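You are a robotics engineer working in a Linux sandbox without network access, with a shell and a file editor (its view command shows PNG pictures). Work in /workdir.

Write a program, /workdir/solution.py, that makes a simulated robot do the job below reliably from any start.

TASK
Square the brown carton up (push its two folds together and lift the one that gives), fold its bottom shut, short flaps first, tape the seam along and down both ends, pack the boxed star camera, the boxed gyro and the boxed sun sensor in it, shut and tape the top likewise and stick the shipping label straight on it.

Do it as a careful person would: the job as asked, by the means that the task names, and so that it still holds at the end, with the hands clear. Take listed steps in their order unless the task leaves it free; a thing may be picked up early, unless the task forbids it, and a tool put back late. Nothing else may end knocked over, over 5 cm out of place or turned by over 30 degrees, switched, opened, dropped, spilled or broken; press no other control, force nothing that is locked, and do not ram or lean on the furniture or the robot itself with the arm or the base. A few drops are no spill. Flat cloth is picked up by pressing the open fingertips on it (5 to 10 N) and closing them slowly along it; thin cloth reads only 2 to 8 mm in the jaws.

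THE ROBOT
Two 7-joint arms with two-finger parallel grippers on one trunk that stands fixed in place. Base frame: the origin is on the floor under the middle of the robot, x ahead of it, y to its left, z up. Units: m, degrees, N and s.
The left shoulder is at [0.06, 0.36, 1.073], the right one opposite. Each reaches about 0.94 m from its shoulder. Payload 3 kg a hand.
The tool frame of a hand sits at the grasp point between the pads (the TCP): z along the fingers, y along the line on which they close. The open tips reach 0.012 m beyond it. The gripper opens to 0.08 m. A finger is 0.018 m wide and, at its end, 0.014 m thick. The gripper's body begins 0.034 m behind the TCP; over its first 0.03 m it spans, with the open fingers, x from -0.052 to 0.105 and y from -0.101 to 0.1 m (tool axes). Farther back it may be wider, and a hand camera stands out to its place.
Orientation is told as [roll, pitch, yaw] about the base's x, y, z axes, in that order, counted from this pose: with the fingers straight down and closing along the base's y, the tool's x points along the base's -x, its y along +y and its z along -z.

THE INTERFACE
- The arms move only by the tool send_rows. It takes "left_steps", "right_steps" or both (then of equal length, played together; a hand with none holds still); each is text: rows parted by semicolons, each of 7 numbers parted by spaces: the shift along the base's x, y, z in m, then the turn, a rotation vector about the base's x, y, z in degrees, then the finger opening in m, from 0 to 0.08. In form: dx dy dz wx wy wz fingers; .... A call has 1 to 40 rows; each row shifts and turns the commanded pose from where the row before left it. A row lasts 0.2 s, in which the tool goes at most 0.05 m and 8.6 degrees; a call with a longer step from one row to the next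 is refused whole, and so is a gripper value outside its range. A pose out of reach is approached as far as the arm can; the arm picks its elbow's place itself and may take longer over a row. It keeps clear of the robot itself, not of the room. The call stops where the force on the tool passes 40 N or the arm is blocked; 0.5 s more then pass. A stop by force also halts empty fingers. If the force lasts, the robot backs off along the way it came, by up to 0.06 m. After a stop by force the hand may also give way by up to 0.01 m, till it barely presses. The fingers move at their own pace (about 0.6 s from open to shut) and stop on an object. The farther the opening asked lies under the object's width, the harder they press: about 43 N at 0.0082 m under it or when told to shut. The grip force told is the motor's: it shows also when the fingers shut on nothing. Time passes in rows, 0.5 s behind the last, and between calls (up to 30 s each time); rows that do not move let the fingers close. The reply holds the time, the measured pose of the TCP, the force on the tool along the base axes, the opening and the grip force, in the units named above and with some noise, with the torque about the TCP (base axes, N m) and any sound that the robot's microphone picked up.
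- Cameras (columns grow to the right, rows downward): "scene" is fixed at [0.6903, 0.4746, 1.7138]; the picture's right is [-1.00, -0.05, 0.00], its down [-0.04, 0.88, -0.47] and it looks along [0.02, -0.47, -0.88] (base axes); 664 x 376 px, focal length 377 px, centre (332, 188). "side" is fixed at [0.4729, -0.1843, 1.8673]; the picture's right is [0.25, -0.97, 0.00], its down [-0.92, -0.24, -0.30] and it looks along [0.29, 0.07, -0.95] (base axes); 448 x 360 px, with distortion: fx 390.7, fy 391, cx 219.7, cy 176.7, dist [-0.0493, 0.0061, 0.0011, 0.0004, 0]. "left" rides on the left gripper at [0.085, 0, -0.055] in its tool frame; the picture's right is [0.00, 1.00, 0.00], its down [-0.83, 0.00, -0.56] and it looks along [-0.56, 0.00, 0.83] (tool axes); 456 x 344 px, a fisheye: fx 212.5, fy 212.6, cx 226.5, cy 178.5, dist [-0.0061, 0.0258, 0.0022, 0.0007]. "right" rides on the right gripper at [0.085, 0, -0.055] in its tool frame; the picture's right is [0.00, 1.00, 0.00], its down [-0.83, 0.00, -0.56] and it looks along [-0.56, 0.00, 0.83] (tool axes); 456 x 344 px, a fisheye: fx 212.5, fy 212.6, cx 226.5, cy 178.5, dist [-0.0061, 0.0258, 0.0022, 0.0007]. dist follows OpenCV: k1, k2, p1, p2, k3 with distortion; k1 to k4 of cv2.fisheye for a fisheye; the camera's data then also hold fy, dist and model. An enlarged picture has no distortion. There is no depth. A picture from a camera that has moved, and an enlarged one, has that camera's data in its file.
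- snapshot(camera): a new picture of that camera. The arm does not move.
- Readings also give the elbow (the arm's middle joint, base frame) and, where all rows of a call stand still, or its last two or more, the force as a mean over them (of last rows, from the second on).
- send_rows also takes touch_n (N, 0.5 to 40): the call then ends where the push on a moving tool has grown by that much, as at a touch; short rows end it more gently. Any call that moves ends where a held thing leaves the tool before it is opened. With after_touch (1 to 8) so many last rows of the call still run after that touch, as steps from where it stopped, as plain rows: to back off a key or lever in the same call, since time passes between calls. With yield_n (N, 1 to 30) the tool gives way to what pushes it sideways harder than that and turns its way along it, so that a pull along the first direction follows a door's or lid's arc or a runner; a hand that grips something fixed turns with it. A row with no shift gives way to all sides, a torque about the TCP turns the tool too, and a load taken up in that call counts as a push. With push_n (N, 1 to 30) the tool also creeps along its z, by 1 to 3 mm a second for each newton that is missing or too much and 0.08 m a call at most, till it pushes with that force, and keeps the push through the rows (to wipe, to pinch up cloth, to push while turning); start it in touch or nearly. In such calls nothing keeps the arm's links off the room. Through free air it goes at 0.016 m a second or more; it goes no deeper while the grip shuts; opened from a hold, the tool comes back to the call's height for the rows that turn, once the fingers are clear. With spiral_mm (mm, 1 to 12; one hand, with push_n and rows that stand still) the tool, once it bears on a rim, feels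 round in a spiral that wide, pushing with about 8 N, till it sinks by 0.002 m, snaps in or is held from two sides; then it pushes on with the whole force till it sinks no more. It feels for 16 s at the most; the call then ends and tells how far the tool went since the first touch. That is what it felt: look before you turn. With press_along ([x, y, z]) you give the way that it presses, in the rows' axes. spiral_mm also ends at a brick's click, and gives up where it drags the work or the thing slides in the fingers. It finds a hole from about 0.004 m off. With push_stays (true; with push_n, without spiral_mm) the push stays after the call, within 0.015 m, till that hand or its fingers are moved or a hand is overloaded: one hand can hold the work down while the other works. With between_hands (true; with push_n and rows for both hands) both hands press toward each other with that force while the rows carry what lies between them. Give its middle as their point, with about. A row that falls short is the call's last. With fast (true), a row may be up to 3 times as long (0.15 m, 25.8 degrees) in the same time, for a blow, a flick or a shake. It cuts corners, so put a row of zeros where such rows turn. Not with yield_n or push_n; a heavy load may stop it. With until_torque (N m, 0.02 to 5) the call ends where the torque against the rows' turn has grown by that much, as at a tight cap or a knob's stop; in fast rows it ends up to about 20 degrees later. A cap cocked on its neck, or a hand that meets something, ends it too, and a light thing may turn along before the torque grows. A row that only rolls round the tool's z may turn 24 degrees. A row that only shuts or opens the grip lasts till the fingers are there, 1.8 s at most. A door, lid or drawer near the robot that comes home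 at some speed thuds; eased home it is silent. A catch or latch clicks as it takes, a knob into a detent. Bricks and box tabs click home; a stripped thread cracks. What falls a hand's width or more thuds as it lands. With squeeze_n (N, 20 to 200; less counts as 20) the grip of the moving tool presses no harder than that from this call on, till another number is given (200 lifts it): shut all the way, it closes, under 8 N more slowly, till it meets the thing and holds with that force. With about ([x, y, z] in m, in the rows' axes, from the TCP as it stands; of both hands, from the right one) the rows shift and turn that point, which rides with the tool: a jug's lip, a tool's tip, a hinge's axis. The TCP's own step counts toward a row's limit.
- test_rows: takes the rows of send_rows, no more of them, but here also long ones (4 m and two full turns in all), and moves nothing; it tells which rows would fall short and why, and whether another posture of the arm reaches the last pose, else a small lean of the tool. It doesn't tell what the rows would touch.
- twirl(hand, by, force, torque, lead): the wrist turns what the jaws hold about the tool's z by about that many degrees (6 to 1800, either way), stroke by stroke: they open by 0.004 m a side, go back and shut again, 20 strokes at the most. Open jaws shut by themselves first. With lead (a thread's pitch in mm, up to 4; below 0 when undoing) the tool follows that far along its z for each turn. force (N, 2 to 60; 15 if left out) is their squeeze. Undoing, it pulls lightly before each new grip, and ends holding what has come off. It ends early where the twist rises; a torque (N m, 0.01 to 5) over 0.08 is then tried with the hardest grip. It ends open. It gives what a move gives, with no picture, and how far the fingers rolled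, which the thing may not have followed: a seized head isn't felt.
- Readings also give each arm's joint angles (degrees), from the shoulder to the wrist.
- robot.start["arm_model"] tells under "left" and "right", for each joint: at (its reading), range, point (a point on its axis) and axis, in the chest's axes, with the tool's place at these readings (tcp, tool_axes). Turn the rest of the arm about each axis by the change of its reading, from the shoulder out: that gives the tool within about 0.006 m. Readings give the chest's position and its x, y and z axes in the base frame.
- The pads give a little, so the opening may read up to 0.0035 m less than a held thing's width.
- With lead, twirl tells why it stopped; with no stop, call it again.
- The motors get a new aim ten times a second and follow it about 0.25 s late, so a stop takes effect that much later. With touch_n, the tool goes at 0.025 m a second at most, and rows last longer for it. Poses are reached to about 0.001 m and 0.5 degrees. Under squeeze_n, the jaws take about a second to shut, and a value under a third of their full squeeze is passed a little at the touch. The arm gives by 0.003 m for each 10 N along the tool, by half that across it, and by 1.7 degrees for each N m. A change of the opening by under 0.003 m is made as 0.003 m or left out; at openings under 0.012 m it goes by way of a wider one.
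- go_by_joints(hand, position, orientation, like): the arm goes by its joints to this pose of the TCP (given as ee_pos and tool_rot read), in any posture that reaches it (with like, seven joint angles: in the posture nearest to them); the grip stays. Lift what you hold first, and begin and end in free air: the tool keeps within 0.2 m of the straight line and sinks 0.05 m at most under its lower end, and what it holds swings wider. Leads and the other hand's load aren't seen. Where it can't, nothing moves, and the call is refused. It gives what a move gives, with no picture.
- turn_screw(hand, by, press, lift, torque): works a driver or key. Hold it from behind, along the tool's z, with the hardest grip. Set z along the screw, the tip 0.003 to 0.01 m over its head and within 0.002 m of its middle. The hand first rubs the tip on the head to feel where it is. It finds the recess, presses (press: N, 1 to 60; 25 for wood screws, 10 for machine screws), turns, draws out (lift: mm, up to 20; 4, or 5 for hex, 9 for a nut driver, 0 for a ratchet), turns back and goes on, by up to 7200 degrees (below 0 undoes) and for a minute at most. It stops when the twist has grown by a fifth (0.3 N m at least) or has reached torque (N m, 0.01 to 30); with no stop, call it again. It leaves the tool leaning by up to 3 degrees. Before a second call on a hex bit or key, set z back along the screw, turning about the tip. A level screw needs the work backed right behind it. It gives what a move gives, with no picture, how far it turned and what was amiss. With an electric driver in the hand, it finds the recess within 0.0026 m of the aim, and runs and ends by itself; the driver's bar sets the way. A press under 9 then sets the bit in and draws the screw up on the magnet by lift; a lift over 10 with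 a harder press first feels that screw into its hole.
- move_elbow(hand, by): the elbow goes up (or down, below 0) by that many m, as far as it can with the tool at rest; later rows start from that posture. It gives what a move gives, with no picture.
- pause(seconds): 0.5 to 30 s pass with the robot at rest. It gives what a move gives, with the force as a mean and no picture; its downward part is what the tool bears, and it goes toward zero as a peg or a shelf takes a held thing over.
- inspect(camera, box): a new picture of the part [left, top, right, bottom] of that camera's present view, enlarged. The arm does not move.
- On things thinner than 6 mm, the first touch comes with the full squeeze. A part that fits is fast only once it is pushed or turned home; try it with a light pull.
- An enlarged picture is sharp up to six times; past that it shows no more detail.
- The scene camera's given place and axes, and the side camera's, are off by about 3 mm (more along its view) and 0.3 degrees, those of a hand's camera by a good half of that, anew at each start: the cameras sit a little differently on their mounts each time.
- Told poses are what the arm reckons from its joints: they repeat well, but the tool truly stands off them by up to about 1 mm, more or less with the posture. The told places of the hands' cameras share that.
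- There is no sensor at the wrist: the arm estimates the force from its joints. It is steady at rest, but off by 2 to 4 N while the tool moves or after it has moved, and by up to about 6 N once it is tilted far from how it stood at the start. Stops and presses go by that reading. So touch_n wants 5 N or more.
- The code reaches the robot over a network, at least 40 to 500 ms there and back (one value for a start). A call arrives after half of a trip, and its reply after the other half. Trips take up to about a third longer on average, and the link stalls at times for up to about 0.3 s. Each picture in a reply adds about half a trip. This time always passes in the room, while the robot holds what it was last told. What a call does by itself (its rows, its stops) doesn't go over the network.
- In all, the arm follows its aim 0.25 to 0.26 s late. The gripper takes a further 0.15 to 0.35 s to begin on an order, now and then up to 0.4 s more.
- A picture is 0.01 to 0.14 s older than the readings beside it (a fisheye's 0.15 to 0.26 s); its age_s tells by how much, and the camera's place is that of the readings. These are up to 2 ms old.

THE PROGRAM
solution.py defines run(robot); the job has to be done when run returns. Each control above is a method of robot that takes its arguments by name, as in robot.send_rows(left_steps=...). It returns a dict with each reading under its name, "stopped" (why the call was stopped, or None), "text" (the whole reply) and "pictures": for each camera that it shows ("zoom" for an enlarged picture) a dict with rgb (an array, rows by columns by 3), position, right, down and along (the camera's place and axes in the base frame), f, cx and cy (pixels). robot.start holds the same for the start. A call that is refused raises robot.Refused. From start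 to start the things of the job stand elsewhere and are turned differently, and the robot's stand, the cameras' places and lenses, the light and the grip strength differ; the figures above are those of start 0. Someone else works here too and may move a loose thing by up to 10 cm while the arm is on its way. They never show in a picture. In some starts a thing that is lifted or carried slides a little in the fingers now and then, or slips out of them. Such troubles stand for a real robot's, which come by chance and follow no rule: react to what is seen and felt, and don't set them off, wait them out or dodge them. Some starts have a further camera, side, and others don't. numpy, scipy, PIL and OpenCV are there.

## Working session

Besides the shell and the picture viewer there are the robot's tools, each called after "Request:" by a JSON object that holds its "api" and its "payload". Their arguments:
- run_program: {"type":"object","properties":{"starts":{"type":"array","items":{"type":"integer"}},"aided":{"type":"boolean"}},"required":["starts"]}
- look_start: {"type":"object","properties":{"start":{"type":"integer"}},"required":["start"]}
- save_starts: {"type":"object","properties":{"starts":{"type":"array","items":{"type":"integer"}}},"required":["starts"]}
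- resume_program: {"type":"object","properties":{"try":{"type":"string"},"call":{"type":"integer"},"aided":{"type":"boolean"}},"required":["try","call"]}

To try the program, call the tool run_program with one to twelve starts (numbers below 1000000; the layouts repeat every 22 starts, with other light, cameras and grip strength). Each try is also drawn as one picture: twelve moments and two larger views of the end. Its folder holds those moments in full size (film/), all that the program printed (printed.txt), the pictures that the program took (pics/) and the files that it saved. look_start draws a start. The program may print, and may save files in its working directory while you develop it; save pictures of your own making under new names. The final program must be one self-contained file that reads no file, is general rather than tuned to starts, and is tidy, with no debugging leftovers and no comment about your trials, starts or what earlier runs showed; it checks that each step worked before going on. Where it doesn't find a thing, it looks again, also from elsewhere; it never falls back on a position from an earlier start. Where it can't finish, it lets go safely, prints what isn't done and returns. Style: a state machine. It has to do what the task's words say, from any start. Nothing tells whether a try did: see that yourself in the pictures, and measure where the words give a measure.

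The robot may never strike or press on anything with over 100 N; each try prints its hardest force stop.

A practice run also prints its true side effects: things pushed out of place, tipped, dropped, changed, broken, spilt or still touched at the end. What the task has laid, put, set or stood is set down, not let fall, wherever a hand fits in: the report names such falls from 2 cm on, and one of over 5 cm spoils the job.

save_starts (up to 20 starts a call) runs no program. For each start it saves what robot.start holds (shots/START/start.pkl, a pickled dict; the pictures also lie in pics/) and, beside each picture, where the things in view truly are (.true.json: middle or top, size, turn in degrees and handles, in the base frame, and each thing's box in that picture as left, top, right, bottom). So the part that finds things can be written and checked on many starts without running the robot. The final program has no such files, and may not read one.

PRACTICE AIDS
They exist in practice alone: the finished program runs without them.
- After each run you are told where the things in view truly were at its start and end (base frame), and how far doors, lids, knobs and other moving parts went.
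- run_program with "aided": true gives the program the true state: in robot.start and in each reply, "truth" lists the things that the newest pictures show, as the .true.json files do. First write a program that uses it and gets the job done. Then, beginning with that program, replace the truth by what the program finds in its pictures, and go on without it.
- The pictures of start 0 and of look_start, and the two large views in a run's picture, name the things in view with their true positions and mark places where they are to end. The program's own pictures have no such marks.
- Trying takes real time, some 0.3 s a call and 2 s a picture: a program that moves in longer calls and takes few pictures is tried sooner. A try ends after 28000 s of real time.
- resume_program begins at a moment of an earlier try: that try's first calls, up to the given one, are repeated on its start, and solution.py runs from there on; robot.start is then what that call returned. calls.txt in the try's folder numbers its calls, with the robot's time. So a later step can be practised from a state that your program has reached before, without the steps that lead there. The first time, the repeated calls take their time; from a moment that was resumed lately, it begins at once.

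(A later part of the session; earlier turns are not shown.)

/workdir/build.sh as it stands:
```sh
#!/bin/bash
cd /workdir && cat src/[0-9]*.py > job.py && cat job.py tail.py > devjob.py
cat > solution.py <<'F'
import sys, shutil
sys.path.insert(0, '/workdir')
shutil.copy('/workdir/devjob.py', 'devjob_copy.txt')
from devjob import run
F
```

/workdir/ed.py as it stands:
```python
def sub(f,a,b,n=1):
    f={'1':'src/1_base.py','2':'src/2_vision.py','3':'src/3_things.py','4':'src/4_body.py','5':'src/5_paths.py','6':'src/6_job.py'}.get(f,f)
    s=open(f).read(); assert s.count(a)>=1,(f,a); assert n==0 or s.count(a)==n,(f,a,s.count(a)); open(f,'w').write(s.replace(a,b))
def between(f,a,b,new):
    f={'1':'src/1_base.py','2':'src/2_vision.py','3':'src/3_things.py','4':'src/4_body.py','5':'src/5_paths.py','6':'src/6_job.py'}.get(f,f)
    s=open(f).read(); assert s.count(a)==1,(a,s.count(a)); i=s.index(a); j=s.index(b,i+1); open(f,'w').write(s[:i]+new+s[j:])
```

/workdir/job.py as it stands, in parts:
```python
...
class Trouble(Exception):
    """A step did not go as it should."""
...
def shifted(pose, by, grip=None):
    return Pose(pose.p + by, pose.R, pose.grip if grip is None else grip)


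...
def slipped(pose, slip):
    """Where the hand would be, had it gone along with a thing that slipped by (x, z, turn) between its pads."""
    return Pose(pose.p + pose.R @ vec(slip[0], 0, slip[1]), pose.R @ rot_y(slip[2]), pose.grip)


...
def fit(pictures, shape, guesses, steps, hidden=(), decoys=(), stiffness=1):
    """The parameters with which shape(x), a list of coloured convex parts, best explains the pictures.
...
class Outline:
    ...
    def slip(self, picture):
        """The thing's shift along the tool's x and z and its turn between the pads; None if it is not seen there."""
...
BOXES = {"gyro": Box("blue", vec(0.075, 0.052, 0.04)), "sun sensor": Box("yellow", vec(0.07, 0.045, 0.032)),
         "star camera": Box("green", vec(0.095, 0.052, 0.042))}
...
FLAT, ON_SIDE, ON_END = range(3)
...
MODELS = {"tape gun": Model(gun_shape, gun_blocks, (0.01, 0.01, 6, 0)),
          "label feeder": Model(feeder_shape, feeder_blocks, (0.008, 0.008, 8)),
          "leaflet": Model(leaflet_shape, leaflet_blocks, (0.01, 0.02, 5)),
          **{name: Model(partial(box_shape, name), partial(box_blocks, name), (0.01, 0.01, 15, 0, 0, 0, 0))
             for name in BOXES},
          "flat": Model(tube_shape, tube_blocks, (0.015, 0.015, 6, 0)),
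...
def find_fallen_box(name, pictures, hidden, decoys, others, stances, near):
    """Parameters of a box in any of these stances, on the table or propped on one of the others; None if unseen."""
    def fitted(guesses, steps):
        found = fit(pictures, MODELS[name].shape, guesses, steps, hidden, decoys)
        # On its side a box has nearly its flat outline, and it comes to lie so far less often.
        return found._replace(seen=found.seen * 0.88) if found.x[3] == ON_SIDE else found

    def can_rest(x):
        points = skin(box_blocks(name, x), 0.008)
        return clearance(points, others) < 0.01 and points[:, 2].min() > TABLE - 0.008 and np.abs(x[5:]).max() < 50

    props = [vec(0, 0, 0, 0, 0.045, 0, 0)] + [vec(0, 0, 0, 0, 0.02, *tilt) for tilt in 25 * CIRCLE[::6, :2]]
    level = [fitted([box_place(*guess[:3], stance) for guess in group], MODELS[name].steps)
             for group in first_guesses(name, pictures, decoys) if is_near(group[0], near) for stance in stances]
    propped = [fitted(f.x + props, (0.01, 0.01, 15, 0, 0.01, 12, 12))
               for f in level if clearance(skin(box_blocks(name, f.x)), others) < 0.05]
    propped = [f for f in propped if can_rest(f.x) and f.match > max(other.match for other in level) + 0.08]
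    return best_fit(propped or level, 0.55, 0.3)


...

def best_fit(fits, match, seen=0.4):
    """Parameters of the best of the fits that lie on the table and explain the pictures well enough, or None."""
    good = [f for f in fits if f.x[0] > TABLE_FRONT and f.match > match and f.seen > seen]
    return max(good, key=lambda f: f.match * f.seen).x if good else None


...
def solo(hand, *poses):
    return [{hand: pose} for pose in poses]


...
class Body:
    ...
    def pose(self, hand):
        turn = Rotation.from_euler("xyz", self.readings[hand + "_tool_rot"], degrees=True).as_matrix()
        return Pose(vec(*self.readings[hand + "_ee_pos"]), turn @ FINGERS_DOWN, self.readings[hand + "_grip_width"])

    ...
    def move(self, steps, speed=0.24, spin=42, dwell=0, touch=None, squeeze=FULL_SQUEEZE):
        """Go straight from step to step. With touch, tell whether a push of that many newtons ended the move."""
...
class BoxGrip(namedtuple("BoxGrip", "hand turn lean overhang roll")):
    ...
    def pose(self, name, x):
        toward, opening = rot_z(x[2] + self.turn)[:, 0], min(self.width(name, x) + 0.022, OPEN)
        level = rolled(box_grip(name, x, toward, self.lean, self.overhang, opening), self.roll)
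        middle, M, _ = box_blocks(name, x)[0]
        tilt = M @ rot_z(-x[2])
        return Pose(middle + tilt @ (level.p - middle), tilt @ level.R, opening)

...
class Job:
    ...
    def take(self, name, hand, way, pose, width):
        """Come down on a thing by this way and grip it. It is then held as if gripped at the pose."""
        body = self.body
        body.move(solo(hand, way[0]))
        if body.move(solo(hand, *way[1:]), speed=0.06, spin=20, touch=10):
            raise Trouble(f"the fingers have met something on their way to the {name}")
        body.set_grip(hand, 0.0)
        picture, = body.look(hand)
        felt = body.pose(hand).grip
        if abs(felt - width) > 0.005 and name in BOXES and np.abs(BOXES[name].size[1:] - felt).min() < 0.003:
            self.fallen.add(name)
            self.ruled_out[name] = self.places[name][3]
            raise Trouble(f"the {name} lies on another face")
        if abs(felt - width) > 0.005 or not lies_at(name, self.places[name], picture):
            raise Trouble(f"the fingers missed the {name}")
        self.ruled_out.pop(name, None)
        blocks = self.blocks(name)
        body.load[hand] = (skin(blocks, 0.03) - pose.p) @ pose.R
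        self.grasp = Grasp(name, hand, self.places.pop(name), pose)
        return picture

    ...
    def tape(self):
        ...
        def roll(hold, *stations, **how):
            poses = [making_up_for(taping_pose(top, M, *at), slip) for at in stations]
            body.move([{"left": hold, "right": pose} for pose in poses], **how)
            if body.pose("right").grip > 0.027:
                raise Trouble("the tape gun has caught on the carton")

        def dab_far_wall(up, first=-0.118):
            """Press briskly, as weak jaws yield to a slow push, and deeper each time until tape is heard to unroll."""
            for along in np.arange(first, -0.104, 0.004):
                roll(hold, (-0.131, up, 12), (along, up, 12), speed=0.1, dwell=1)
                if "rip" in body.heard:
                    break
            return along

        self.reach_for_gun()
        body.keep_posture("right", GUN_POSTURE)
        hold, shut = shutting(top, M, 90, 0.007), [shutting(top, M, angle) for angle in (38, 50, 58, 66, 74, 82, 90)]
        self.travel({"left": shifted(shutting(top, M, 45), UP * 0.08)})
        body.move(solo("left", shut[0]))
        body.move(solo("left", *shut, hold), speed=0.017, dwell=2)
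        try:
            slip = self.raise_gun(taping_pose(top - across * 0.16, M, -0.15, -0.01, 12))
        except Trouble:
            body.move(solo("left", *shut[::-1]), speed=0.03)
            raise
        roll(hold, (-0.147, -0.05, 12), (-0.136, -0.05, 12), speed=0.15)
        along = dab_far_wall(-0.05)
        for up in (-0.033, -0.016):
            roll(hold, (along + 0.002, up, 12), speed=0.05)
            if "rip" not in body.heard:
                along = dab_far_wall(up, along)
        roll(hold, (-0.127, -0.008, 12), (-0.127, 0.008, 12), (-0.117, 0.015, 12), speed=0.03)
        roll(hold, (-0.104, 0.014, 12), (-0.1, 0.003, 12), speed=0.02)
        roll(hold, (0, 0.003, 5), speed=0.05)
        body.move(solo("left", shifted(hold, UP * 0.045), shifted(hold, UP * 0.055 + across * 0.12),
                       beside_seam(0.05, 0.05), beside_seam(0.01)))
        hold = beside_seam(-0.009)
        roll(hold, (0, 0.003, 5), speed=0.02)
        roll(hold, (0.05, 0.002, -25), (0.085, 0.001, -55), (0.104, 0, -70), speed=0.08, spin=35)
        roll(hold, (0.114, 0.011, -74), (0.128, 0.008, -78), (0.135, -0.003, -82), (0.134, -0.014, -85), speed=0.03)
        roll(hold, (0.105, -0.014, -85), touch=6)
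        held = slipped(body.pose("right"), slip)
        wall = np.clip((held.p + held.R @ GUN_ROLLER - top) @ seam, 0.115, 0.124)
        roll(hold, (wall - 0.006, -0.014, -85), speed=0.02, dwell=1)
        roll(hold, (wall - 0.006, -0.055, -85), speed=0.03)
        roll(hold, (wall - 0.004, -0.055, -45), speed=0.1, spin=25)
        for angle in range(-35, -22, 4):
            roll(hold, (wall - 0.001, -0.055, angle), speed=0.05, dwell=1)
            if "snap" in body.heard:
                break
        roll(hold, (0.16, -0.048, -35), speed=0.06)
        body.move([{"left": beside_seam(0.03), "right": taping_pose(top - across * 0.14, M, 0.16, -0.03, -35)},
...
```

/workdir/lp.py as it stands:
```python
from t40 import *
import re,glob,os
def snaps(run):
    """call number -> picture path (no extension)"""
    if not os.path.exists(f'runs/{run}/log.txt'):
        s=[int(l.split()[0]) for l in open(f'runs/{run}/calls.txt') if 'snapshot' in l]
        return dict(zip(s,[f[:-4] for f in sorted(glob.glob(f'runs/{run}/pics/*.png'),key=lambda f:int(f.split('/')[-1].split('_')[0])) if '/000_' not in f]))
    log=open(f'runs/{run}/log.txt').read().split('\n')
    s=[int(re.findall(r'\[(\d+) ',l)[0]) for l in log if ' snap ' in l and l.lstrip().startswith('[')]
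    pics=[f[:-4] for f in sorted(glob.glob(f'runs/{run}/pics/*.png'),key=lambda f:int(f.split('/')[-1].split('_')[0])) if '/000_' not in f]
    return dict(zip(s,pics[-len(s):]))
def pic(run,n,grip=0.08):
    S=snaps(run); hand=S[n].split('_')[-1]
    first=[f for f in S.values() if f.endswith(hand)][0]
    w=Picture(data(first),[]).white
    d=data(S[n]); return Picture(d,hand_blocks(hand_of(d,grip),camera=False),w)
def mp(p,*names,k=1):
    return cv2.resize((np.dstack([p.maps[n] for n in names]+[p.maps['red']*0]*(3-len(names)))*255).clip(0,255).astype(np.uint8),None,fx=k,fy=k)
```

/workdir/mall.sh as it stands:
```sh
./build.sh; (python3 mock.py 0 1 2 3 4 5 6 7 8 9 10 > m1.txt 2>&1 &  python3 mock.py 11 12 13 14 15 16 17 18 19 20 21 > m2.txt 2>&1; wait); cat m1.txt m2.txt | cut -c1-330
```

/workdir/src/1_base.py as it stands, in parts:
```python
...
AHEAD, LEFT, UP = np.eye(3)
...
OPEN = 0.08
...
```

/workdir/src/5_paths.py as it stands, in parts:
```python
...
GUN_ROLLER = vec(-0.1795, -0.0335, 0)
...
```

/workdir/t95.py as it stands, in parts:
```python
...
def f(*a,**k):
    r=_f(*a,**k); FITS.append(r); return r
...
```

```bash
cd /workdir; cp -r src src_bak13; cat > e95.py <<'E'
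from ed import *
sub('3','''    def fitted(guesses, steps):
        found = fit(pictures, MODELS[name].shape, guesses, steps, hidden, decoys)
        # On its side a box has nearly its flat outline, and it comes to lie so far less often.
        return found._replace(seen=found.seen * 0.88) if found.x[3] == ON_SIDE else found
''','''    def fitted(guesses, steps):
        return fit(pictures, MODELS[name].shape, guesses, steps, hidden, decoys)

    def likelihood(f):
        """On its side a box has nearly its flat outline, and it comes to lie so far less often."""
        return f.match * f.seen ** 0.25 - 0.05 * (f.x[3] == ON_SIDE)
''')
sub('3','''    return best_fit(propped or level, 0.55, 0.3)''','''    return best_fit(propped or level, 0.55, 0.3, likelihood)''')
sub('3','''def best_fit(fits, match, seen=0.4):''','''def best_fit(fits, match, seen=0.4, merit=lambda f: f.match * f.seen):''')
sub('3','''    return max(good, key=lambda f: f.match * f.seen).x if good else None''','''    return max(good, key=merit).x if good else None''')
sub('6','''        if abs(felt - width) > 0.005 and name in BOXES and np.abs(BOXES[name].size[1:] - felt).min() < 0.003:
            self.fallen.add(name)
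            self.ruled_out[name] = self.places[name][3]
            raise Trouble(f"the {name} lies on another face")
''','''        if abs(felt - width) > 0.005 and name in BOXES:
            stance = self.places[name][3]
            if stance == ON_END or np.abs(BOXES[name].size[1:] - felt).min() < 0.003:
                self.fallen.add(name)
                self.ruled_out[name] = stance
                raise Trouble(f"the {name} lies on another face")
''')
E
python3 e95.py; ./build.sh; python3 t95.py 2>&1 | grep " 2 \[" | cut -c1-72; cat t94.py
```

```text
075_start115 246 star 2 [ 0.702 -0.392 58.125  0.     0.784] [(0, 0.74, 
075_start115 264 star 2 [ 0.579 -0.521 46.875  0.     0.74 ] [(0, 0.94, 
075_start115 311 star 2 [ 0.831 -0.366 42.188  0.     0.797] [(0, 0.77, 
075_start115 329 star 2 [ 0.782 -0.588 45.938  0.     0.74 ] [(0, 0.95, 
075_start115 360 star 2 [ 0.706 -0.329 -1.875  1.     0.74 ] [(0, 0.87, 
075_start115 399 star 2 [ 0.705 -0.328 -1.875  1.     0.74 ] [(0, 0.83, 
075_start115 417 star 2 [  0.579  -0.518 -10.781   2.      0.74 ] [(0, 0
075_start115 438 star 2 [  0.574  -0.516 133.828   0.      0.74 ] [(0, 0
076_start115 311 star 2 [ 0.828 -0.252 -5.859  2.     0.74 ] [(0, 0.75, 
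076_start115 329 star 2 [  0.781  -0.591 134.531   0.      0.74 ] [(0, 0
076_start115 362 star 2 [ 0.694 -0.453 69.375  0.     0.762] [(0, 0.85, 
076_start115 412 star 2 [ 0.759 -0.318  8.438  0.     0.791] [(0, 0.73, 
076_start115 430 star 2 [ 0.781 -0.554  0.     0.     0.74 ] [(0, 0.94, 
076_start115 464 star 2 [ 0.756 -0.481 27.188  0.     0.74 ] [(0, 0.94, 
077_start221 201 sun  2 [ 0.872  0.292 58.125  0.     0.74 ] [(0, 0.92, 
077_start238 234 star 2 [  0.581  -0.506 139.688   0.      0.74 ] [(0, 0
077_start239 266 star 2 [ 0.643 -0.16   9.609  0.     0.74 ] [(0, 0.97, 
077_start239 309 star 2 [ 0.61  -0.219 21.562  0.     0.74 ] [(0, 0.96, 
078_start443 189 gyro 2 [ 0.586  0.11  77.812  2.     0.74 ] [(0, 0.86, 
078_start443 207 gyro 2 [ 0.577  0.303 95.625  2.     0.74 ] [(0, 0.76, 
078_start443 228 gyro 2 [ 0.577  0.305 45.     0.     0.74 ] [(0, 0.91, 
078_start448 219 sun  2 [ 0.738  0.535 -8.438  0.     0.74 ] [(0, 0.95, 
078_start448 248 sun  2 [  0.665   0.163 142.969   0.      0.74 ] [(0, 0
078_start456 280 star 2 [ 0.669 -0.429 24.375  1.     0.74 ] [(0, 0.82, 
078_start456 298 star 2 [ 0.619 -0.468 52.031  2.     0.74 ] [(0, 0.62, 
078_start456 318 star 2 [ 0.62  -0.466 46.875  0.     0.74 ] [(0, 0.95, 
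078_start456 348 star 2 [ 0.62  -0.466 47.344  0.     0.74 ] [(0, 0.95, 
083_start662 195 gyro 2 [  0.643   0.28  142.5     0.      0.74 ] [(0, 0
083_start891 231 sun  2 [ 0.689  0.323 22.5    0.     0.74 ] [(0, 0.95, 
083_start892 34 star 2 [ 0.663 -0.489 84.844  0.     0.74 ] [(0, 0.94, 0
086_start1106 24 sun  2 [ 0.917  0.162 79.688  0.     0.74 ] [(0, 0.96, 
086_start1114 238 gyro 2 [ 0.559  0.24  45.469  2.     0.74 ] [(0, 0.7, 
086_start1114 256 gyro 2 [  0.578   0.235 135.      0.      0.74 ] [(0, 
086_start1114 293 gyro 2 [ 0.611  0.171 15.     0.     0.74 ] [(0, 0.92,
086_start1114 316 gyro 2 [ 0.61   0.171 15.     0.     0.74 ] [(0, 0.92,
import re,glob,sys,numpy as np
seam=np.array([-np.sin(np.radians(72)),np.cos(np.radians(72)),0])
for d in sorted(glob.glob('runs/07[78]_start*')+glob.glob('runs/08[36-9]_start*')):
    try: L=open(d+'/log.txt').read().split('\n')
    except: continue
    src=open(d+'/devjob_copy.txt').read().split('\n')
    out=''; F0=None; g0=0
    for i,l in enumerate(L):
        m=re.match(r' \[(\d+) \d+s\] tape:(\d+) send.*R .* F\[(.*?)\] g([\d.]+)/(\d+)',l)
        if m:
            s=src[int(m[2])-1]; F=np.array(m[3].split(),float); g=float(m[4])
            h=L[i+1].split('heard:')[1].replace('rip','r').replace('snap','S').replace(', ','').strip()[:4] if 'heard' in L[i+1] else ''
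            r=re.search(r'roller \[(.*?)\]',L[i+1]+L[i+2]); r=np.array(r[1].split(),float)*1000
            if '(-0.147, -0.05, 12), (-0.136' in s: F0=F; gs=g*1000; out=f'{d[5:]:14s}/{m[5]} '; g0=int(m[5])
            elif "dab_far_wall" in s or "along + 0.002" in s or "(along, up, 12)" in s: out+=("|" if "along + " in s else ".")+h+(f"{g*1000-gs:.1f}" if g*1000-gs>0.55 else "")
            elif '(-0.117, 0.015' in s or '(-0.104, 0.014' in s or 'roll(hold, (0, 0.003, 5), speed=0.05' in s:
                out=out.ljust(58)+f' [{r[1]:.0f} {r[2]:4.1f} T{-(F-F0)@seam:3.0f} N{(F-F0)[2]:3.0f} g{g*1000:.1f} {h:4s}]'
                if 'speed=0.05' in s and (g0<=int(sys.argv[1]) or 'S' in out): print(out)
```

```bash
cd /workdir; python3 t94.py 24 | cut -c1-200; grep -n "def taping_pose" -B8 -A16 src/5_paths.py; grep -n "def slipped" -A14 src/*.py | cut -d- -f2- | cut -c1-140
```

```text
077_start230  /24 .r|0.6.r|0.6.r                           [-116 15.2 T  0 N  0 g22.1     ] [-96  9.1 T  0 N 11 g22.7 r   ] [4  9.1 T  2 N 13 g23.0 rr  ]
077_start230  /23 .r|.r|r                                  [-118 14.6 T  1 N -1 g22.1     ] [-98  9.1 T  2 N 11 g22.4 r   ] [2  8.5 T  1 N 10 g22.7 rr  ]
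077_start235  /21 .r|r|..r                                 [-118 14.9 T  2 N -2 g22.0     ] [-98  9.0 T  3 N 12 g22.0 r   ] [2  8.5 T  2 N 10 g22.0 rr  ]
077_start235  /21 .r|.r|r                                  [-117 14.9 T -0 N  0 g22.0     ] [-98  8.7 T  1 N 14 g22.0 r   ] [3  8.6 T  0 N  9 g22.0 rr  ]
077_start239  /24 .r|.r|.r                                 [-116 15.3 T -1 N  0 g22.0     ] [-97  9.6 T  2 N 10 g22.0 r   ] [4  9.1 T  0 N 12 g22.4 rr  ]
077_start239  /24 .r|r|.r                                  [-117 14.8 T  0 N -1 g22.0     ] [-98  8.7 T  0 N 11 g22.0 r   ] [3  8.1 T  3 N 12 g22.0 rr  ]
077_start240  /22 .r|.r|.r                                 [-115 15.2 T  0 N -1 g22.1     ] [-95  9.0 T  3 N 10 g22.3 r   ] [4  7.8 T  3 N  9 g22.8 rr  ]
077_start240  /22 .r|0.7..r0.9|1.1.0.9.1.4.1.8             [-118 16.6 T  4 N  5 g22.1 r   ] [-96  7.9 T  3 N 10 g23.7 r   ] [5  8.5 T  1 N 12 g24.2 rr  ]
078_start444  /23 ..r|r|r                                  [-118 15.3 T  2 N -2 g22.1     ] [-98  9.5 T  3 N 11 g22.1 r   ] [1  8.7 T  3 N 13 g22.1 rr  ]
078_start444  /22 .r|r|r                                   [-118 15.4 T -1 N  1 g22.1     ] [-98  9.7 T  2 N 12 g22.1 r   ] [3  9.6 T  3 N 13 g22.1 rr  ]
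078_start446  /23 .r|r|.r                                  [-117 15.8 T  0 N  1 g22.0     ] [-96  9.6 T  2 N 13 g22.6 r   ] [3  8.9 T  1 N 12 g23.0 rr  ]
078_start446  /23 .rSr|Sr|0.6.r                            [-117 15.6 T  0 N  1 g22.0     ] [-96  9.9 T  3 N 11 g22.6 r   ] [3  9.4 T  3 N 12 g22.8 rr  ]
078_start449  /23 .r|r|r                                   [-117 16.0 T  1 N -1 g22.1     ] [-98  9.9 T  1 N 12 g22.1 r   ] [2  9.6 T  2 N 11 g22.1 rr  ]
078_start449  /23 .r|r|.r                                  [-117 15.7 T -0 N -1 g22.1     ] [-97 10.4 T  1 N 12 g22.1 r   ] [2  9.8 T  1 N 11 g22.1 rr  ]
078_start453  /41 ....|.|.                                 [-118 14.5 T  0 N -1 g21.8     ] [-100  3.2 T  1 N  0 g21.8     ] [-2  5.1 T -0 N 11 g22.3 rSr ]
083_start662  /23 .r|.r|r                                  [-118 14.7 T -1 N  0 g22.0     ] [-97  8.6 T  2 N 11 g22.2 r   ] [2  7.6 T  1 N 11 g22.6 rr  ]
083_start662  /23 .r|0.6.r|0.6.r                           [-117 15.6 T -0 N -1 g22.0     ] [-96  9.6 T -0 N 11 g22.6 r   ] [3  8.9 T  4 N 11 g22.9 rr  ]
083_start674  /21 .r|..r0.8|0.8.0.8.1.2.1.6                [-118 15.4 T  0 N -1 g22.0     ] [-97  7.3 T  0 N 11 g23.6 rr  ] [2  6.7 T  0 N 12 g24.3 rr  ]
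083_start674  /21 ..r1.2|1.2.r1.2|1.2.1.2.1.6.1.9          [-121 14.5 T  4 N  1 g22.0 r   ] [-105  2.0 T  4 N  1 g24.3 r   ] [-12  1.1 T  9 N -1 g37.2 r   ]
083_start674  /21 ..0.8.1.2.1.6|r1.9|1.9.r1.6              [-119 15.9 T  3 N  1 g22.0     ] [-96  8.0 T  1 N 11 g23.6 rr  ] [4  7.8 T  2 N 10 g24.3 rr  ]
083_start674  /22 .r|..r0.8|0.8.0.8.r1.2                   [-116 15.0 T  1 N  0 g22.0     ] [-96  8.8 T  1 N 11 g23.2 r   ] [3  8.2 T  1 N 12 g23.6 rr  ]
083_start674  /21 ...rSr1.2|1.2.Sr0.8|1.2.0.8.1.6          [-118 15.3 T -1 N  0 g22.0     ] [-98  8.0 T  2 N 10 g23.6 r   ] [3  8.1 T  3 N 12 g23.9 rr  ]
083_start883  /21 .r|.r|r                                  [-116 14.9 T  2 N  1 g22.0     ] [-97  5.9 T  3 N  7 g22.0 r   ] [3  5.3 T  3 N  8 g22.0 rr  ]
083_start883  /21 .r|.r|r                                  [-117 14.9 T -0 N  0 g22.0     ] [-99  5.5 T  0 N  7 g22.0 r   ] [2  5.6 T  0 N  4 g22.0 rr  ]
083_start884  /20 ..r0.7|r0.9|0.9.r0.7                     [-117 15.9 T  1 N  0 g22.0     ] [-97  9.1 T  1 N 10 g22.0 r   ] [4  9.1 T  0 N 10 g22.2 rr  ]
083_start884  /20 .r|.r|0.7..r0.9                          [-116 14.7 T  0 N -1 g22.0     ] [-96  9.1 T  0 N  9 g22.2 r   ] [2  8.6 T  1 N 10 g22.4 rr  ]
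083_start892  /23 .r|.r|.r                                 [-117 15.7 T  1 N  0 g22.0     ] [-98  8.0 T  1 N 10 g22.0 r   ] [2  7.6 T  2 N  8 g22.0 rr  ]
083_start892  /23 .r|r|.r                                  [-116 15.6 T -0 N -1 g22.0     ] [-98  8.9 T  2 N  9 g22.0 r   ] [2  8.6 T  2 N 10 g22.0 rr  ]
086_start1120 /23 ..1.0.1.4.1.8|r2.0|r2.1                  [-119 15.1 T  3 N  5 g22.0 r   ] [-95  7.7 T  2 N 10 g23.8 r   ] [5  7.7 T  1 N 10 g24.2 rr  ]
086_start1120 /22 .r0.8|1.1.Sr1.0|1.1.0.9.1.4.1.8.2.3      [-121 14.2 T  4 N  1 g22.4 r   ] [-104  2.1 T  6 N  1 g24.7 r   ] [-12  2.1 T 10 N  0 g37.7     ]
086_start885  /21 ..r|0.7.r0.7|0.9.0.7.1.0.1.4             [-117 14.4 T -0 N  2 g22.0     ] [-97  7.5 T  0 N 13 g23.4 r   ] [4  7.8 T  2 N 11 g23.8 rr  ]
086_start885  /21 ..r0.7|r0.9|0.9.r0.7                     [-116 15.2 T  1 N  0 g22.0     ] [-96  9.2 T -0 N 10 g22.3 r   ] [3  7.9 T  1 N 11 g22.9 rr  ]
138-def tipping_up(x):
139-    """The poses that tip the gun up while the table bears its nose: lifted level, it may swing in the jaws."""
140-    (origin, M), grip = gun_frame(x), gun_grip(x, 0.0)
141-    corner = origin + M @ GUN_CORNER
142-    turns = [M @ rot_y(22 * share) @ rot_x(38 * share) @ M.T for share in (0.25, 0.5, 0.75, 1)]
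143-    return [Pose(corner + turn @ (grip.p - corner), turn @ grip.R, 0.0) for turn in turns]
144-
145-
146:def taping_pose(top, M, along, up, angle):
147-    """The gun's roller at this place on the seam's plane, with the gun's nose swung forward by the angle."""
148-    nose, side = M[:, 1] * sin(angle) - UP * cos(angle), -M[:, 1] * cos(angle) - UP * sin(angle)
149-    R = np.column_stack([-nose, side, np.cross(-nose, side)])
150-    return Pose(top + M[:, 1] * along + UP * up - R @ GUN_ROLLER, R, 0.0)
151-
152-
153-def box_grip(name, x, toward, lean, overhang, grip):
154-    """The fingers on a box's sides near its top, with its middle behind them by the overhang."""
155-    return Pose(placed(x, x[4] + box_size(name, x)[2] - 0.006)[0] + toward * overhang, leaning(toward, lean), grip)
156-
157-
158-class BoxGrip(namedtuple("BoxGrip", "hand turn lean overhang roll")):
159-    """A way to hold a box: the hand's turn against the box's length, its lean, and its place along the box.
160-
161-    A hand that is rolled toward one finger reaches farther.
162-    """
src/1_base.py:106:def slipped(pose, slip):
107-    """Where the hand would be, had it gone along with a thing that slipped by (x, z, turn) between its pads."""
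108-    return Pose(pose.p + pose.R @ vec(slip[0], 0, slip[1]), pose.R @ rot_y(slip[2]), pose.grip)
109-
110-
111-def making_up_for(pose, slip):
112-    R = pose.R @ rot_y(-slip[2])
113-    return Pose(pose.p - R @ vec(slip[0], 0, slip[1]), R, pose.grip)
114-
115-
116-def strides(a, b, length, angle):
117-    """How many strides of at most this length and angle lead from pose a to pose b."""
118-    turn = np.linalg.norm(rot_vector(b.R @ a.R.T))
119-    return max(1, int(np.ceil(max(np.linalg.norm(b.p - a.p) / length, turn / angle) - 1e-6)))
120-
```

```bash
cd /workdir; awk '/STATE tape/{c++} c==2{print; n++} n>105{exit}' runs/086_start1120/log.txt | grep -v "^ truth: $" | sed -e 's/q\[[^]]*\]//g' -e 's/L \[[^]]*\] //' | cut -c1-170 | sed -n 18,80p
```

```text
 [281 546s] take:1577 send | R [ 0.764 -0.3527 0.7692] F[-2 -1 2] g0.022/23 
 [282 546s] take:1578 snap right
 [283 549s] raise_gun:1959 send | R [ 0.7631 -0.3772 0.8529] F[ 0 -1 -2] g0.0218/23 
 [284 554s] travel:1485 send | R [ 0.8014 -0.2099 1.0062] F[ 1 -4 -3] g0.0218/23 
 [285 554s] gun_slip:1640 snap right
    slip tape gun [0. 0. 0.] truth: 
 [286 556s] tape:2003 send | F[ 1 -1 8] g0.0514/0  | R [ 0.8392 -0.0541 0.9656] F[-1 -1 -3] g0.0218/22 
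 truth: roller [-0.0004 -0.1361 -0.0499]
 [287 558s] tape:2004 send | F[ 1 -3 7] g0.0514/0  | R [ 0.8233 -0.0502 0.9657] F[ 4 -4 -2] g0.0226/24 
 TEXT heard: rip
 truth: roller [-0.0012 -0.1225 -0.0509]
 [288 559s] tape:2006 send | F[ 1 -3 7] g0.0514/0  | R [ 0.8208 -0.0488 0.9834] F[ 4 -4 -3] g0.0229/23 
 truth: roller [-0.0009 -0.1197 -0.0332]
 [289 560s] tape:2008 send | F[ 1 -3 7] g0.0514/0  | R [ 0.8225 -0.0488 0.9822] F[ 2 -3 -4] g0.0228/23 
 TEXT heard: snap, rip
 truth: roller [-0.0004 -0.121 -0.0343]
 [290 561s] tape:2006 send | F[ 1 -3 6] g0.0514/0  | R [ 0.8216 -0.0487 0.9993] F[ 3 -4 -4] g0.0229/23 
 truth: roller [-0.0005 -0.1201 -0.0172]
 [291 562s] tape:2008 send | F[ 1 -3 7] g0.0514/0  | R [ 0.8232 -0.0493 0.9994] F[ 5 -3 -3] g0.0227/23 
 truth: roller [-0.0006 -0.1218 -0.0171]
 [292 563s] tape:2008 send | F[ 0 -3 7] g0.0514/0  | R [ 0.8196 -0.0484 0.9994] F[ 5 -4 -2] g0.0232/23 
 truth: roller [-0.0008 -0.1184 -0.0172]
 [293 565s] tape:2008 send | F[ 1 -3 8] g0.0514/0  | R [ 0.8156 -0.0472 1.0003] F[ 3 -2 -3] g0.0236/22 
 truth: roller [-0.0014 -0.1139 -0.0162]
 [294 566s] tape:2008 send | F[ 0 -3 8] g0.0514/0  | R [ 0.8117 -0.0456 0.9997] F[ 3 -4 -3] g0.0241/23 
 truth: roller [-0.0014 -0.1094 -0.0166]
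 [295 569s] tape:2009 send | F[ 1 -3 7] g0.0514/0  | R [ 0.822 -0.0493 1.0307] F[ 3 -3 -2] g0.0224/23 
 TEXT heard: rip
 truth: roller [-0.0012 -0.1207 0.0142]
 [296 571s] tape:2010 send | F[ 0 -2 7] g0.0514/0  | R [ 0.806 -0.044 1.0187] F[ 4 -5 -2] g0.0247/23 
 TEXT heard: rip
 truth: roller [-0.0013 -0.1041 0.0021]
 [297 574s] tape:2011 send | F[-3 -1 7] g0.0516/0  | R [ 0.6943 -0.009 1.0267] F[ 8 -5 -3] g0.0377/23 
 truth: roller [-0.004 -0.0124 0.0021]
tape: the tape gun has caught on the carton
STATE recover call 297 t=574 wall=918
 [298 576s] free_hands:2215 paus
 [299 578s] free_hands:2220 send | F[ 2 -4 -4] g0.0668/0 
 TEXT heard: rip
 [300 580s] free_hands:2220 send | F[-1 -3 -2] g0.0667/0  | R [ 0.6902 -0.0056 1.0505] F[-1 -2 -3] g0.0218/23 
 [301 582s] free_hands:2220 send | F[ 0 -3 -2] g0.0668/0  | R [ 0.6908 -0.0057 1.0696] F[ 0 -3 -3] g0.0218/23 
 TEXT heard: snap, thud, thud
 [302 585s] travel:1485 send | F[ 0 -2 -3] g0.0798/0 
 [303 591s] travel:1485 send | R [ 0.7658 -0.353 0.8145] F[-1 0 -1] g0.022/23 
 [304 591s] gun_slip:1640 snap right
    slip tape gun None truth: 
 [305 592s] set_down:1599 send | R [ 0.7646 -0.3537 0.8094] F[-2 1 0] g0.022/23 
 [306 595s] set_down:1600 send | R [ 0.7645 -0.3533 0.768 ] F[-1 0 0] g0.022/23 
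 TEXT stopped in row 1 (right hand): the force on the tool changed by as much as was asked; the commanded pose now lies on the row's line, as far along as the tool got
 [307 597s] set_down:1603 send | R [ 0.7644 -0.3534 0.7681] F[0 1 2] g0.05/0 
 [308 598s] put_on_table:1612 send | R [ 0.7641 -0.3531 0.8585] F[-1 1 1] g0.05/0 
 [309 601s] look_from:1489 send | F[ 1 -3 -2] g0.0798/0  | R [ 0.5565 -0.2026 1.1401] F[-2 2 1] g0.08/0 
 [310 604s] look_from:1491 go_b | R [ 0.5567 -0.2026 1.1403] F[-1 0 2] g0.08/0 
 [311 604s] look_from:1492 snap left
 [312 604s] look_from:1492 snap right
    find top: None fits [(0.0, 0.0, [1.048, -0.127, 50.0, 90.031, 90.0, 90.0, 53.875, 126.062])] truth: 
    find top: None fits [(0.0, 0.0, [1.087, -0.122, 55.688, 90.031, 90.0, 90.0, 53.875, 131.688])] truth: 
 [313 608s] look_from:1489 send | F[ 2 -2 -4] g0.0798/0  | R [ 0.6725 -0.2357 1.125 ] F[-2 0 2] g0.08/0 
 [314 608s] look_from:1492 snap left
 [315 608s] look_from:1492 snap right
    find top: None fits [(0.0, 0.0, [0.282, 0.266, 37.938, 87.125, 89.938, -86.312, 128.875, 61.188])] truth: 
    find top: None fits [(0.0, 0.0, [0.683, 0.001, 0.0, 90.031, 90.562, 90.0, 180.062, 180.062])] truth: 
recover: the carton does not stand as it should
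```

```bash
cd /workdir; python3 t94.py 60 | python3 -c "
import sys,re
rows=[]
for l in sys.stdin:
    m=re.findall(r'\[(-?\d+) +([\d.]+) T *(-?\d+) N *(-?\d+) g([\d.]+)',l)
    rows.append((float(m[1][1]),int(m[1][3]),float(m[1][4]),l[:18]))
rows.sort(); print(len(rows)); print(*rows[:14],sep='\n'); print(*rows[-4:],sep='\n')
"; sed -n 1,223p src/4_body.py
```

```text
96
(2.0, 1, 24.3, '083_start674  /21 ')
(2.1, 1, 24.7, '086_start1120 /22 ')
(3.2, 0, 21.8, '078_start453  /41 ')
(5.1, 5, 22.0, '083_start888  /36 ')
(5.5, 7, 22.0, '083_start883  /21 ')
(5.7, 6, 22.0, '083_start888  /36 ')
(5.8, 2, 21.8, '077_start221  /32 ')
(5.9, 7, 22.0, '083_start883  /21 ')
(6.4, 8, 21.8, '077_start221  /32 ')
(6.5, 8, 21.8, '083_start889  /34 ')
(6.6, 7, 21.8, '086_start889  /34 ')
(6.7, 6, 21.8, '086_start1121 /26 ')
(6.9, 7, 21.8, '083_start889  /34 ')
(7.2, 7, 21.8, '086_start889  /34 ')
(10.9, 14, 22.0, '078_start440  /29 ')
(10.9, 14, 22.0, '078_start448  /37 ')
(11.2, 13, 22.0, '078_start440  /29 ')
(11.8, 14, 22.0, '078_start448  /37 ')


# ---------------------------------------------------------------- moving

FULL_SQUEEZE = 200


class Knock(Trouble):
    """An arm has run into something, which is not to be repeated often."""


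def trouble_from(stop):
    return Knock(stop) if "limit" in stop or "blocked" in stop else Trouble(stop)


def solo(hand, *poses):
    return [{hand: pose} for pose in poses]


def both_shifted(step, up=0.0, outward=0.0):
    return {hand: shifted(pose, UP * up + LEFT * SIDE[hand] * outward) for hand, pose in step.items()}


class Body:
    """The robot. A step of a move gives a pose for one hand or for both."""

    ROW_TIME = 0.2
    SAFE_HEIGHT = 1.07

    def __init__(self, robot):
        self.robot, self.readings = robot, dict(robot.start)
        self.arms = {hand: Arm(robot.start, hand) for hand in HANDS}
        self.aim = {hand: gripping(self.pose(hand), OPEN) for hand in HANDS}
        self.load = {hand: np.empty((0, 3)) for hand in HANDS}
        self.white, self.heard, self.squeeze, self.cramped = {}, "", FULL_SQUEEZE, False

    def pose(self, hand):
        turn = Rotation.from_euler("xyz", self.readings[hand + "_tool_rot"], degrees=True).as_matrix()
        return Pose(vec(*self.readings[hand + "_ee_pos"]), turn @ FINGERS_DOWN, self.readings[hand + "_grip_width"])

    def joints(self, hand):
        return vec(*self.readings[hand + "_joint angles"])

    def force(self, hand):
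        return vec(*self.readings[hand + "_force"])

    def blocks(self, hand):
        return hand_blocks(self.pose(hand)) + self.arms[hand].link_blocks(self.joints(hand))

    def wait(self, seconds):
        self.readings.update(self.robot.pause(seconds=seconds))

    def look(self, *hands):
        return [self.picture(hand, self.robot.snapshot(camera=hand)["pictures"][hand]) for hand in hands]

    def picture(self, hand, data):
        picture = Picture(data, hand_blocks(self.pose(hand), camera=False) + self.blocks(OTHER[hand]),
                          self.white.get(hand))
        self.white[hand] = picture.white
        return picture

    def move(self, steps, speed=0.24, spin=42, dwell=0, touch=None, squeeze=FULL_SQUEEZE):
        """Go straight from step to step. With touch, tell whether a push of that many newtons ended the move."""
        paths = {hand: [self.aim[hand]] for hand in HANDS if any(hand in step for step in steps)}
        for step in steps:
            ends = {hand: step.get(hand, path[-1]) for hand, path in paths.items()}
            n = max(strides(paths[h][-1], ends[h], speed * self.ROW_TIME, spin * self.ROW_TIME) for h in paths)
            for hand, path in paths.items():
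                path += divided(path[-1], ends[hand], n)
        for path in paths.values():
            path += path[-1:] * dwell
        for first in range(0, len(path) - 1, 40):
            if self.send({hand: path[first:first + 41] for hand, path in paths.items()}, touch, squeeze):
                return True
        return False

    def persist(self, steps, **how):
        """A move that must not be left half way: after a knock or two, it goes on slowly from where the hands are."""
        for _ in range(2):
            try:
                return self.move(steps, **how)
            except Knock:
                distances = [sum(np.linalg.norm(step[hand].p - self.aim[hand].p) for hand in step) for step in steps]
                steps, how["speed"] = steps[np.argmin(distances):], 0.03
        return self.move(steps, **how)

    def holds(self, hand):
        return len(self.load[hand]) > 0

    def send(self, paths, touch, squeeze):
        def row(hand, a, b):
            grip = 0 if self.holds(hand) else b.grip
            return " ".join(f"{v:.5f}" for v in (*(b.p - a.p), *rot_vector(b.R @ a.R.T), grip))

        rows = {hand + "_steps": "; ".join(map(partial(row, hand), path, path[1:])) for hand, path in paths.items()}
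        limits = {"touch_n": touch, "squeeze_n": squeeze if squeeze != self.squeeze else None}
        reply = self.robot.send_rows(**rows, **{name: limit for name, limit in limits.items() if limit})
        self.squeeze, self.cramped = squeeze, "other arm" in reply["text"]
        self.readings.update(reply)
        self.heard = " ".join(line for line in reply["text"].splitlines() if line.startswith("heard"))
        self.aim.update({hand: path[-1] for hand, path in paths.items()})
        short = any(np.linalg.norm(self.pose(hand).p - self.aim[hand].p) > 0.025 for hand in paths)
        if not reply["stopped"] and not short:
            return False
        self.aim = {hand: gripping(self.pose(hand), self.aim[hand].grip) for hand in HANDS}
        if touch and "as much as was asked" in (reply["stopped"] or ""):
            return True
        raise trouble_from(reply["stopped"] or "a pose is out of reach")

    def set_grip(self, hand, grip):
        self.move(solo(hand, gripping(self.aim[hand], grip)), dwell=3)

    def let_go(self, hand, opening):
        self.load[hand] = np.empty((0, 3))
        self.set_grip(hand, opening)

    def back_off(self):
        """Free the hands from whatever they touch, and the arms from each other, and raise them."""
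        apart = 0.05 if self.cramped else 0
        for hand in HANDS:
            if not self.holds(hand):
                self.set_grip(hand, min(self.pose(hand).grip + 0.015, OPEN))
        back = {hand: shifted(aim, aim.R[:, 2] * (0 if self.holds(hand) else -0.02)) for hand, aim in self.aim.items()}
        self.move([both_shifted(back, up=0.025, outward=apart)], speed=0.05)
        self.move([{hand: self.arms[hand].lifted(aim, self.SAFE_HEIGHT) for hand, aim in self.aim.items()}], speed=0.12)

    def go_by_joints(self, hand, pose, like, splits=3):
        """Go to the pose in a posture like this one; in two legs where the tool would dip or the robot finds no way."""
        arm = self.arms[hand]
        postures = np.linspace(self.joints(hand), like, 13)
        heights = [arm.forward(q)[0][2] for q in postures]
        level = min(heights[0], heights[-1])
        if splits < 2 or min(heights) > level - 0.03:
            try:
                return self.swing_to(hand, pose, like)
            except self.robot.Refused:
                if not splits:
                    raise
        self.go_by_joints(hand, arm.lifted(Pose(*arm.forward(postures[6])[:2], 0), level), postures[6], splits - 1)
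        self.go_by_joints(hand, pose, like, splits - 1)

    def swing_to(self, hand, pose, like):
        angles = Rotation.from_matrix(pose.R @ FINGERS_DOWN).as_euler("xyz", degrees=True)
        reply = self.robot.go_by_joints(hand=hand, position=pose.p.tolist(), orientation=angles.tolist(),
                                        like=[float(a) for a in like])
        self.readings.update(reply)
        arrived = not reply["stopped"] and strides(self.pose(hand), pose, 0.004, 2) == 1
        self.aim[hand] = gripping(pose if arrived else self.pose(hand), self.aim[hand].grip)
        if reply["stopped"]:
            raise trouble_from(reply["stopped"])

    def swept(self, hand, poses):
        return np.vstack([hand_points(poses)] + [pose.p + self.load[hand] @ pose.R.T for pose in poses])

    def route(self, hand, goal, obstacles):
        """Three poses that lead to the goal, as low as is clear of the obstacles."""
        start, arm = self.aim[hand], self.arms[hand]
        needed = min(0.03, clearance(self.swept(hand, [start, goal]), obstacles)) - 0.004
        for height in (0, 0.92, 0.97, 1.02, 1.07, 1.12):
            route = [arm.lifted(start, height), arm.lifted(goal, height), goal]
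            if clearance(self.swept(hand, densely([start, *route])), obstacles) >= needed:
                break
        return route

    def low_route(self, hand, goal, obstacles):
        """Poses that carry a thing to the goal, no higher over the table and the obstacles than it has to be."""
        start, arm = self.aim[hand], self.arms[hand]
        way, overreach = densely([start, goal], 0.035, 12), max(map(arm.overreach, (start, goal)))

        def over(pose, up):
            return arm.drawn_in(shifted(pose, UP * up), overreach)

        def is_clear(pose):
            points = self.swept(hand, [pose])
            return points[:, 2].min() > TABLE + 0.035 and clearance(points, obstacles) > 0.025

        ups = [next((up for up in np.arange(0, 0.3, 0.012) if is_clear(over(pose, up))), 0.3) for pose in way]
        return [over(pose, max(up - 0.03 * max(abs(i - j) - 1, 0) for j, up in enumerate(ups)))
                for i, pose in enumerate(way)] + [goal]

    def travel(self, goals, obstacles, like=None):
        """Bring the hands to their goals through free air, by the joints where rows would end in a poor posture."""
        routes = {}
        for hand, goal in goals.items():
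            arm, plan = self.arms[hand], self.low_route if self.holds(hand) else self.route
            route = plan(hand, goal, obstacles)
            best = arm.posture(goal) if like is None else arm.inverse(goal, like, ease=0)
            if best is None:
                raise Trouble("a pose is out of reach")
            reached = arm.follow(self.joints(hand), route)
            if reached is None or like is not None or arm.strain(reached) > arm.strain(best) + 2:
                self.change_posture(hand, goal, best)
                route = plan(hand, goal, obstacles)
            routes[hand] = route
        self.move([{hand: pose for hand, pose in zip(routes, poses) if pose}
                   for poses in itertools.zip_longest(*routes.values())])
        self.aim.update({hand: gripping(self.pose(hand), goal.grip) for hand, goal in goals.items()})

    def change_posture(self, hand, goal, posture):
        """High above the table, go by the joints to a pose from which rows lead to the goal in this posture."""
        def ways_aloft(pose, q):
            for outward in (0.25, 0.1, -1):
                x, y, z = pose.p
                aloft = vec(min(x, 0.72), SIDE[hand] * max(SIDE[hand] * y, outward), max(z, self.SAFE_HEIGHT))
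                way = [arm.lifted(pose, 0.95), arm.drawn_in(pose._replace(p=aloft))]
                reached = arm.follow(q, way)
                if reached is not None:
                    return way, reached
            return [arm.lifted(pose, 1.0)], q

        arm = self.arms[hand]
        self.move(solo(hand, *ways_aloft(self.aim[hand], self.joints(hand))[0]))
        way, like = ways_aloft(goal, posture)
        self.go_by_joints(hand, way[-1], like)

    def keep_posture(self, hand, like=None):
        """Where the arm has drifted from its best posture, or from the one asked for, bring it back in place."""
        arm, pose, q = self.arms[hand], self.aim[hand], self.joints(hand)
        best = arm.posture(pose) if like is None else arm.inverse(pose, like, ease=0)
        if best is None:
            return
        if arm.strain(q) > arm.strain(best) + 1.5 if like is None else np.abs(q - best).max() > 20:
            self.go_by_joints(hand, pose, best)
```

```bash
cd /workdir; cat > e96.py <<'E'
from ed import *
sub('6','''            if body.pose("right").grip > 0.027:
                raise Trouble("the tape gun has caught on the carton")

        def dab_far_wall(up, first=-0.118):
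            """Press briskly, as weak jaws yield to a slow push, and deeper each time until tape is heard to unroll."""
            for along in np.arange(first, -0.104, 0.004):
                roll(hold, (-0.131, up, 12), (along, up, 12), speed=0.1, dwell=1)
                if "rip" in body.heard:
                    break
            return along
''','''            if body.pose("right").grip > 0.027:
                body.move(solo("right", shifted(body.aim["right"], UP * 0.035)), speed=0.03)
                raise Trouble("the tape gun has caught on the carton")

        def roller():
            """How far along the seam and how high over it the roller is."""
            held = slipped(body.pose("right"), slip)
            return ((held.p + held.R @ GUN_ROLLER - top) @ M)[1:]

        def dab_far_wall(up, first=-0.118, widest=OPEN):
            """Press briskly, as weak jaws yield to a slow push, and deeper each time until tape is heard to unroll."""
            for along in np.arange(first, -0.104, 0.004):
                roll(hold, (-0.131, up, 12), (along, up, 12), speed=0.1, dwell=1)
                if "rip" in body.heard or body.pose("right").grip > widest:
                    break
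            return along
''')
sub('6','''        along = dab_far_wall(-0.05)
        for up in (-0.033, -0.016):
            roll(hold, (along + 0.002, up, 12), speed=0.05)
            if "rip" not in body.heard:
                along = dab_far_wall(up, along)
        roll(hold, (-0.127, -0.008, 12), (-0.127, 0.008, 12), (-0.117, 0.015, 12), speed=0.03)
        roll(hold, (-0.104, 0.014, 12), (-0.1, 0.003, 12), speed=0.02)
''','''        yielding = body.pose("right").grip + 0.0011
        along = dab_far_wall(-0.05)
        for up in (-0.033, -0.016):
            roll(hold, (along + 0.002, up, 12), speed=0.05)
            if "rip" not in body.heard:
                along = dab_far_wall(up, along, yielding)
        roll(hold, (-0.127, -0.008, 12), (-0.127, 0.008, 12), (-0.117, 0.015, 12), speed=0.03)
        roll(hold, (-0.104, 0.014, 12), (-0.1, 0.003, 12), speed=0.02)
        if roller()[1] < 0.004:  # The top does not bear the roller: the gun has slid in the jaws. Feel how far.
            roll(hold, (-0.122, 0.008, 12), (-0.122, 0.028, 12), (-0.106, 0.036, 12), speed=0.03, dwell=1)
            roll(hold, (-0.086, -0.002, 12), touch=7)
            slip[0] -= np.clip(roller()[1] - 0.009, -0.004, 0.025)
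''')
sub('6','''        held = slipped(body.pose("right"), slip)
        wall = np.clip((held.p + held.R @ GUN_ROLLER - top) @ seam, 0.115, 0.124)
''','''        wall = np.clip(roller()[0], 0.115, 0.124)
''')
E
python3 e96.py; time bash mall.sh | grep -v "joints?" | cut -c1-60
```

```text
0 last finish y 0.02 -0.03 0.02 t 737 cpu 8 gyro:l0 (0.62 0.
1 last finish y 0.02 0.0 0.02 t 695 cpu 7 tape:r0 (0.80 -0.3
2 last finish y 0.02 -0.03 0.02 t 702 cpu 7 star:r-10 (0.70 
3 last finish y 0.02 0.0 0.02 t 709 cpu 7 star:r0 (0.66 -0.4
4 last finish y 0.02 -0.03 0.02 t 711 cpu 7 gyro:l0R (0.58 0
5 last finish y 0.02 -0.03 0.02 t 721 cpu 8 gyro:l0R (0.58 0
6 last finish y 0.02 -0.02 0.02 t 727 cpu 7 sun :l40 (0.62 0
7 last finish y 0.02 -0.03 0.02 t 708 cpu 8 gyro:l-10L (0.70
8 last finish y 0.02 -0.03 0.02 t 706 cpu 8 sun :l0 (0.74 0.
9 last finish y 0.02 0.01 0.02 t 752 cpu 9 gyro:l0 (0.62 0.3
10 last finish y 0.02 0.01 0.02 t 703 cpu 7 star:r0 (0.70 -0
11 last finish y 0.02 -0.02 0.02 t 736 cpu 9 gyro:l0R (0.62 
12 last finish y 0.02 -0.03 0.02 t 709 cpu 8 gyro:l0 (0.70 0
13 last finish y 0.02 -0.03 0.02 t 721 cpu 9 gyro:l0R (0.70 
14 last finish y -0.05 -0.03 -0.05 t 725 cpu 9 gyro:l-10 (0.
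15 last finish y 0.02 -0.03 0.02 t 709 cpu 8 gyro:l0 (0.62 0
16 last finish y 0.02 -0.01 0.02 t 723 cpu 8 gyro:l0 (0.70 0
17 last finish y 0.02 -0.03 0.02 t 738 cpu 7 gyro:r40L (0.58
18 last finish y 0.02 -0.03 0.02 t 708 cpu 7 star:r0 (0.70 -
19 last finish y 0.02 -0.03 0.02 t 749 cpu 9 gyro:l0 (0.70 0
20 last finish y 0.02 0.01 0.02 t 740 cpu 8 gyro:l40 (0.58 0
21 last finish y 0.02 -0.02 0.02 t 725 cpu 7 sun :l40 (0.78 
real	1m29.008s
user	2m51.317s
sys	0m0.684s
```

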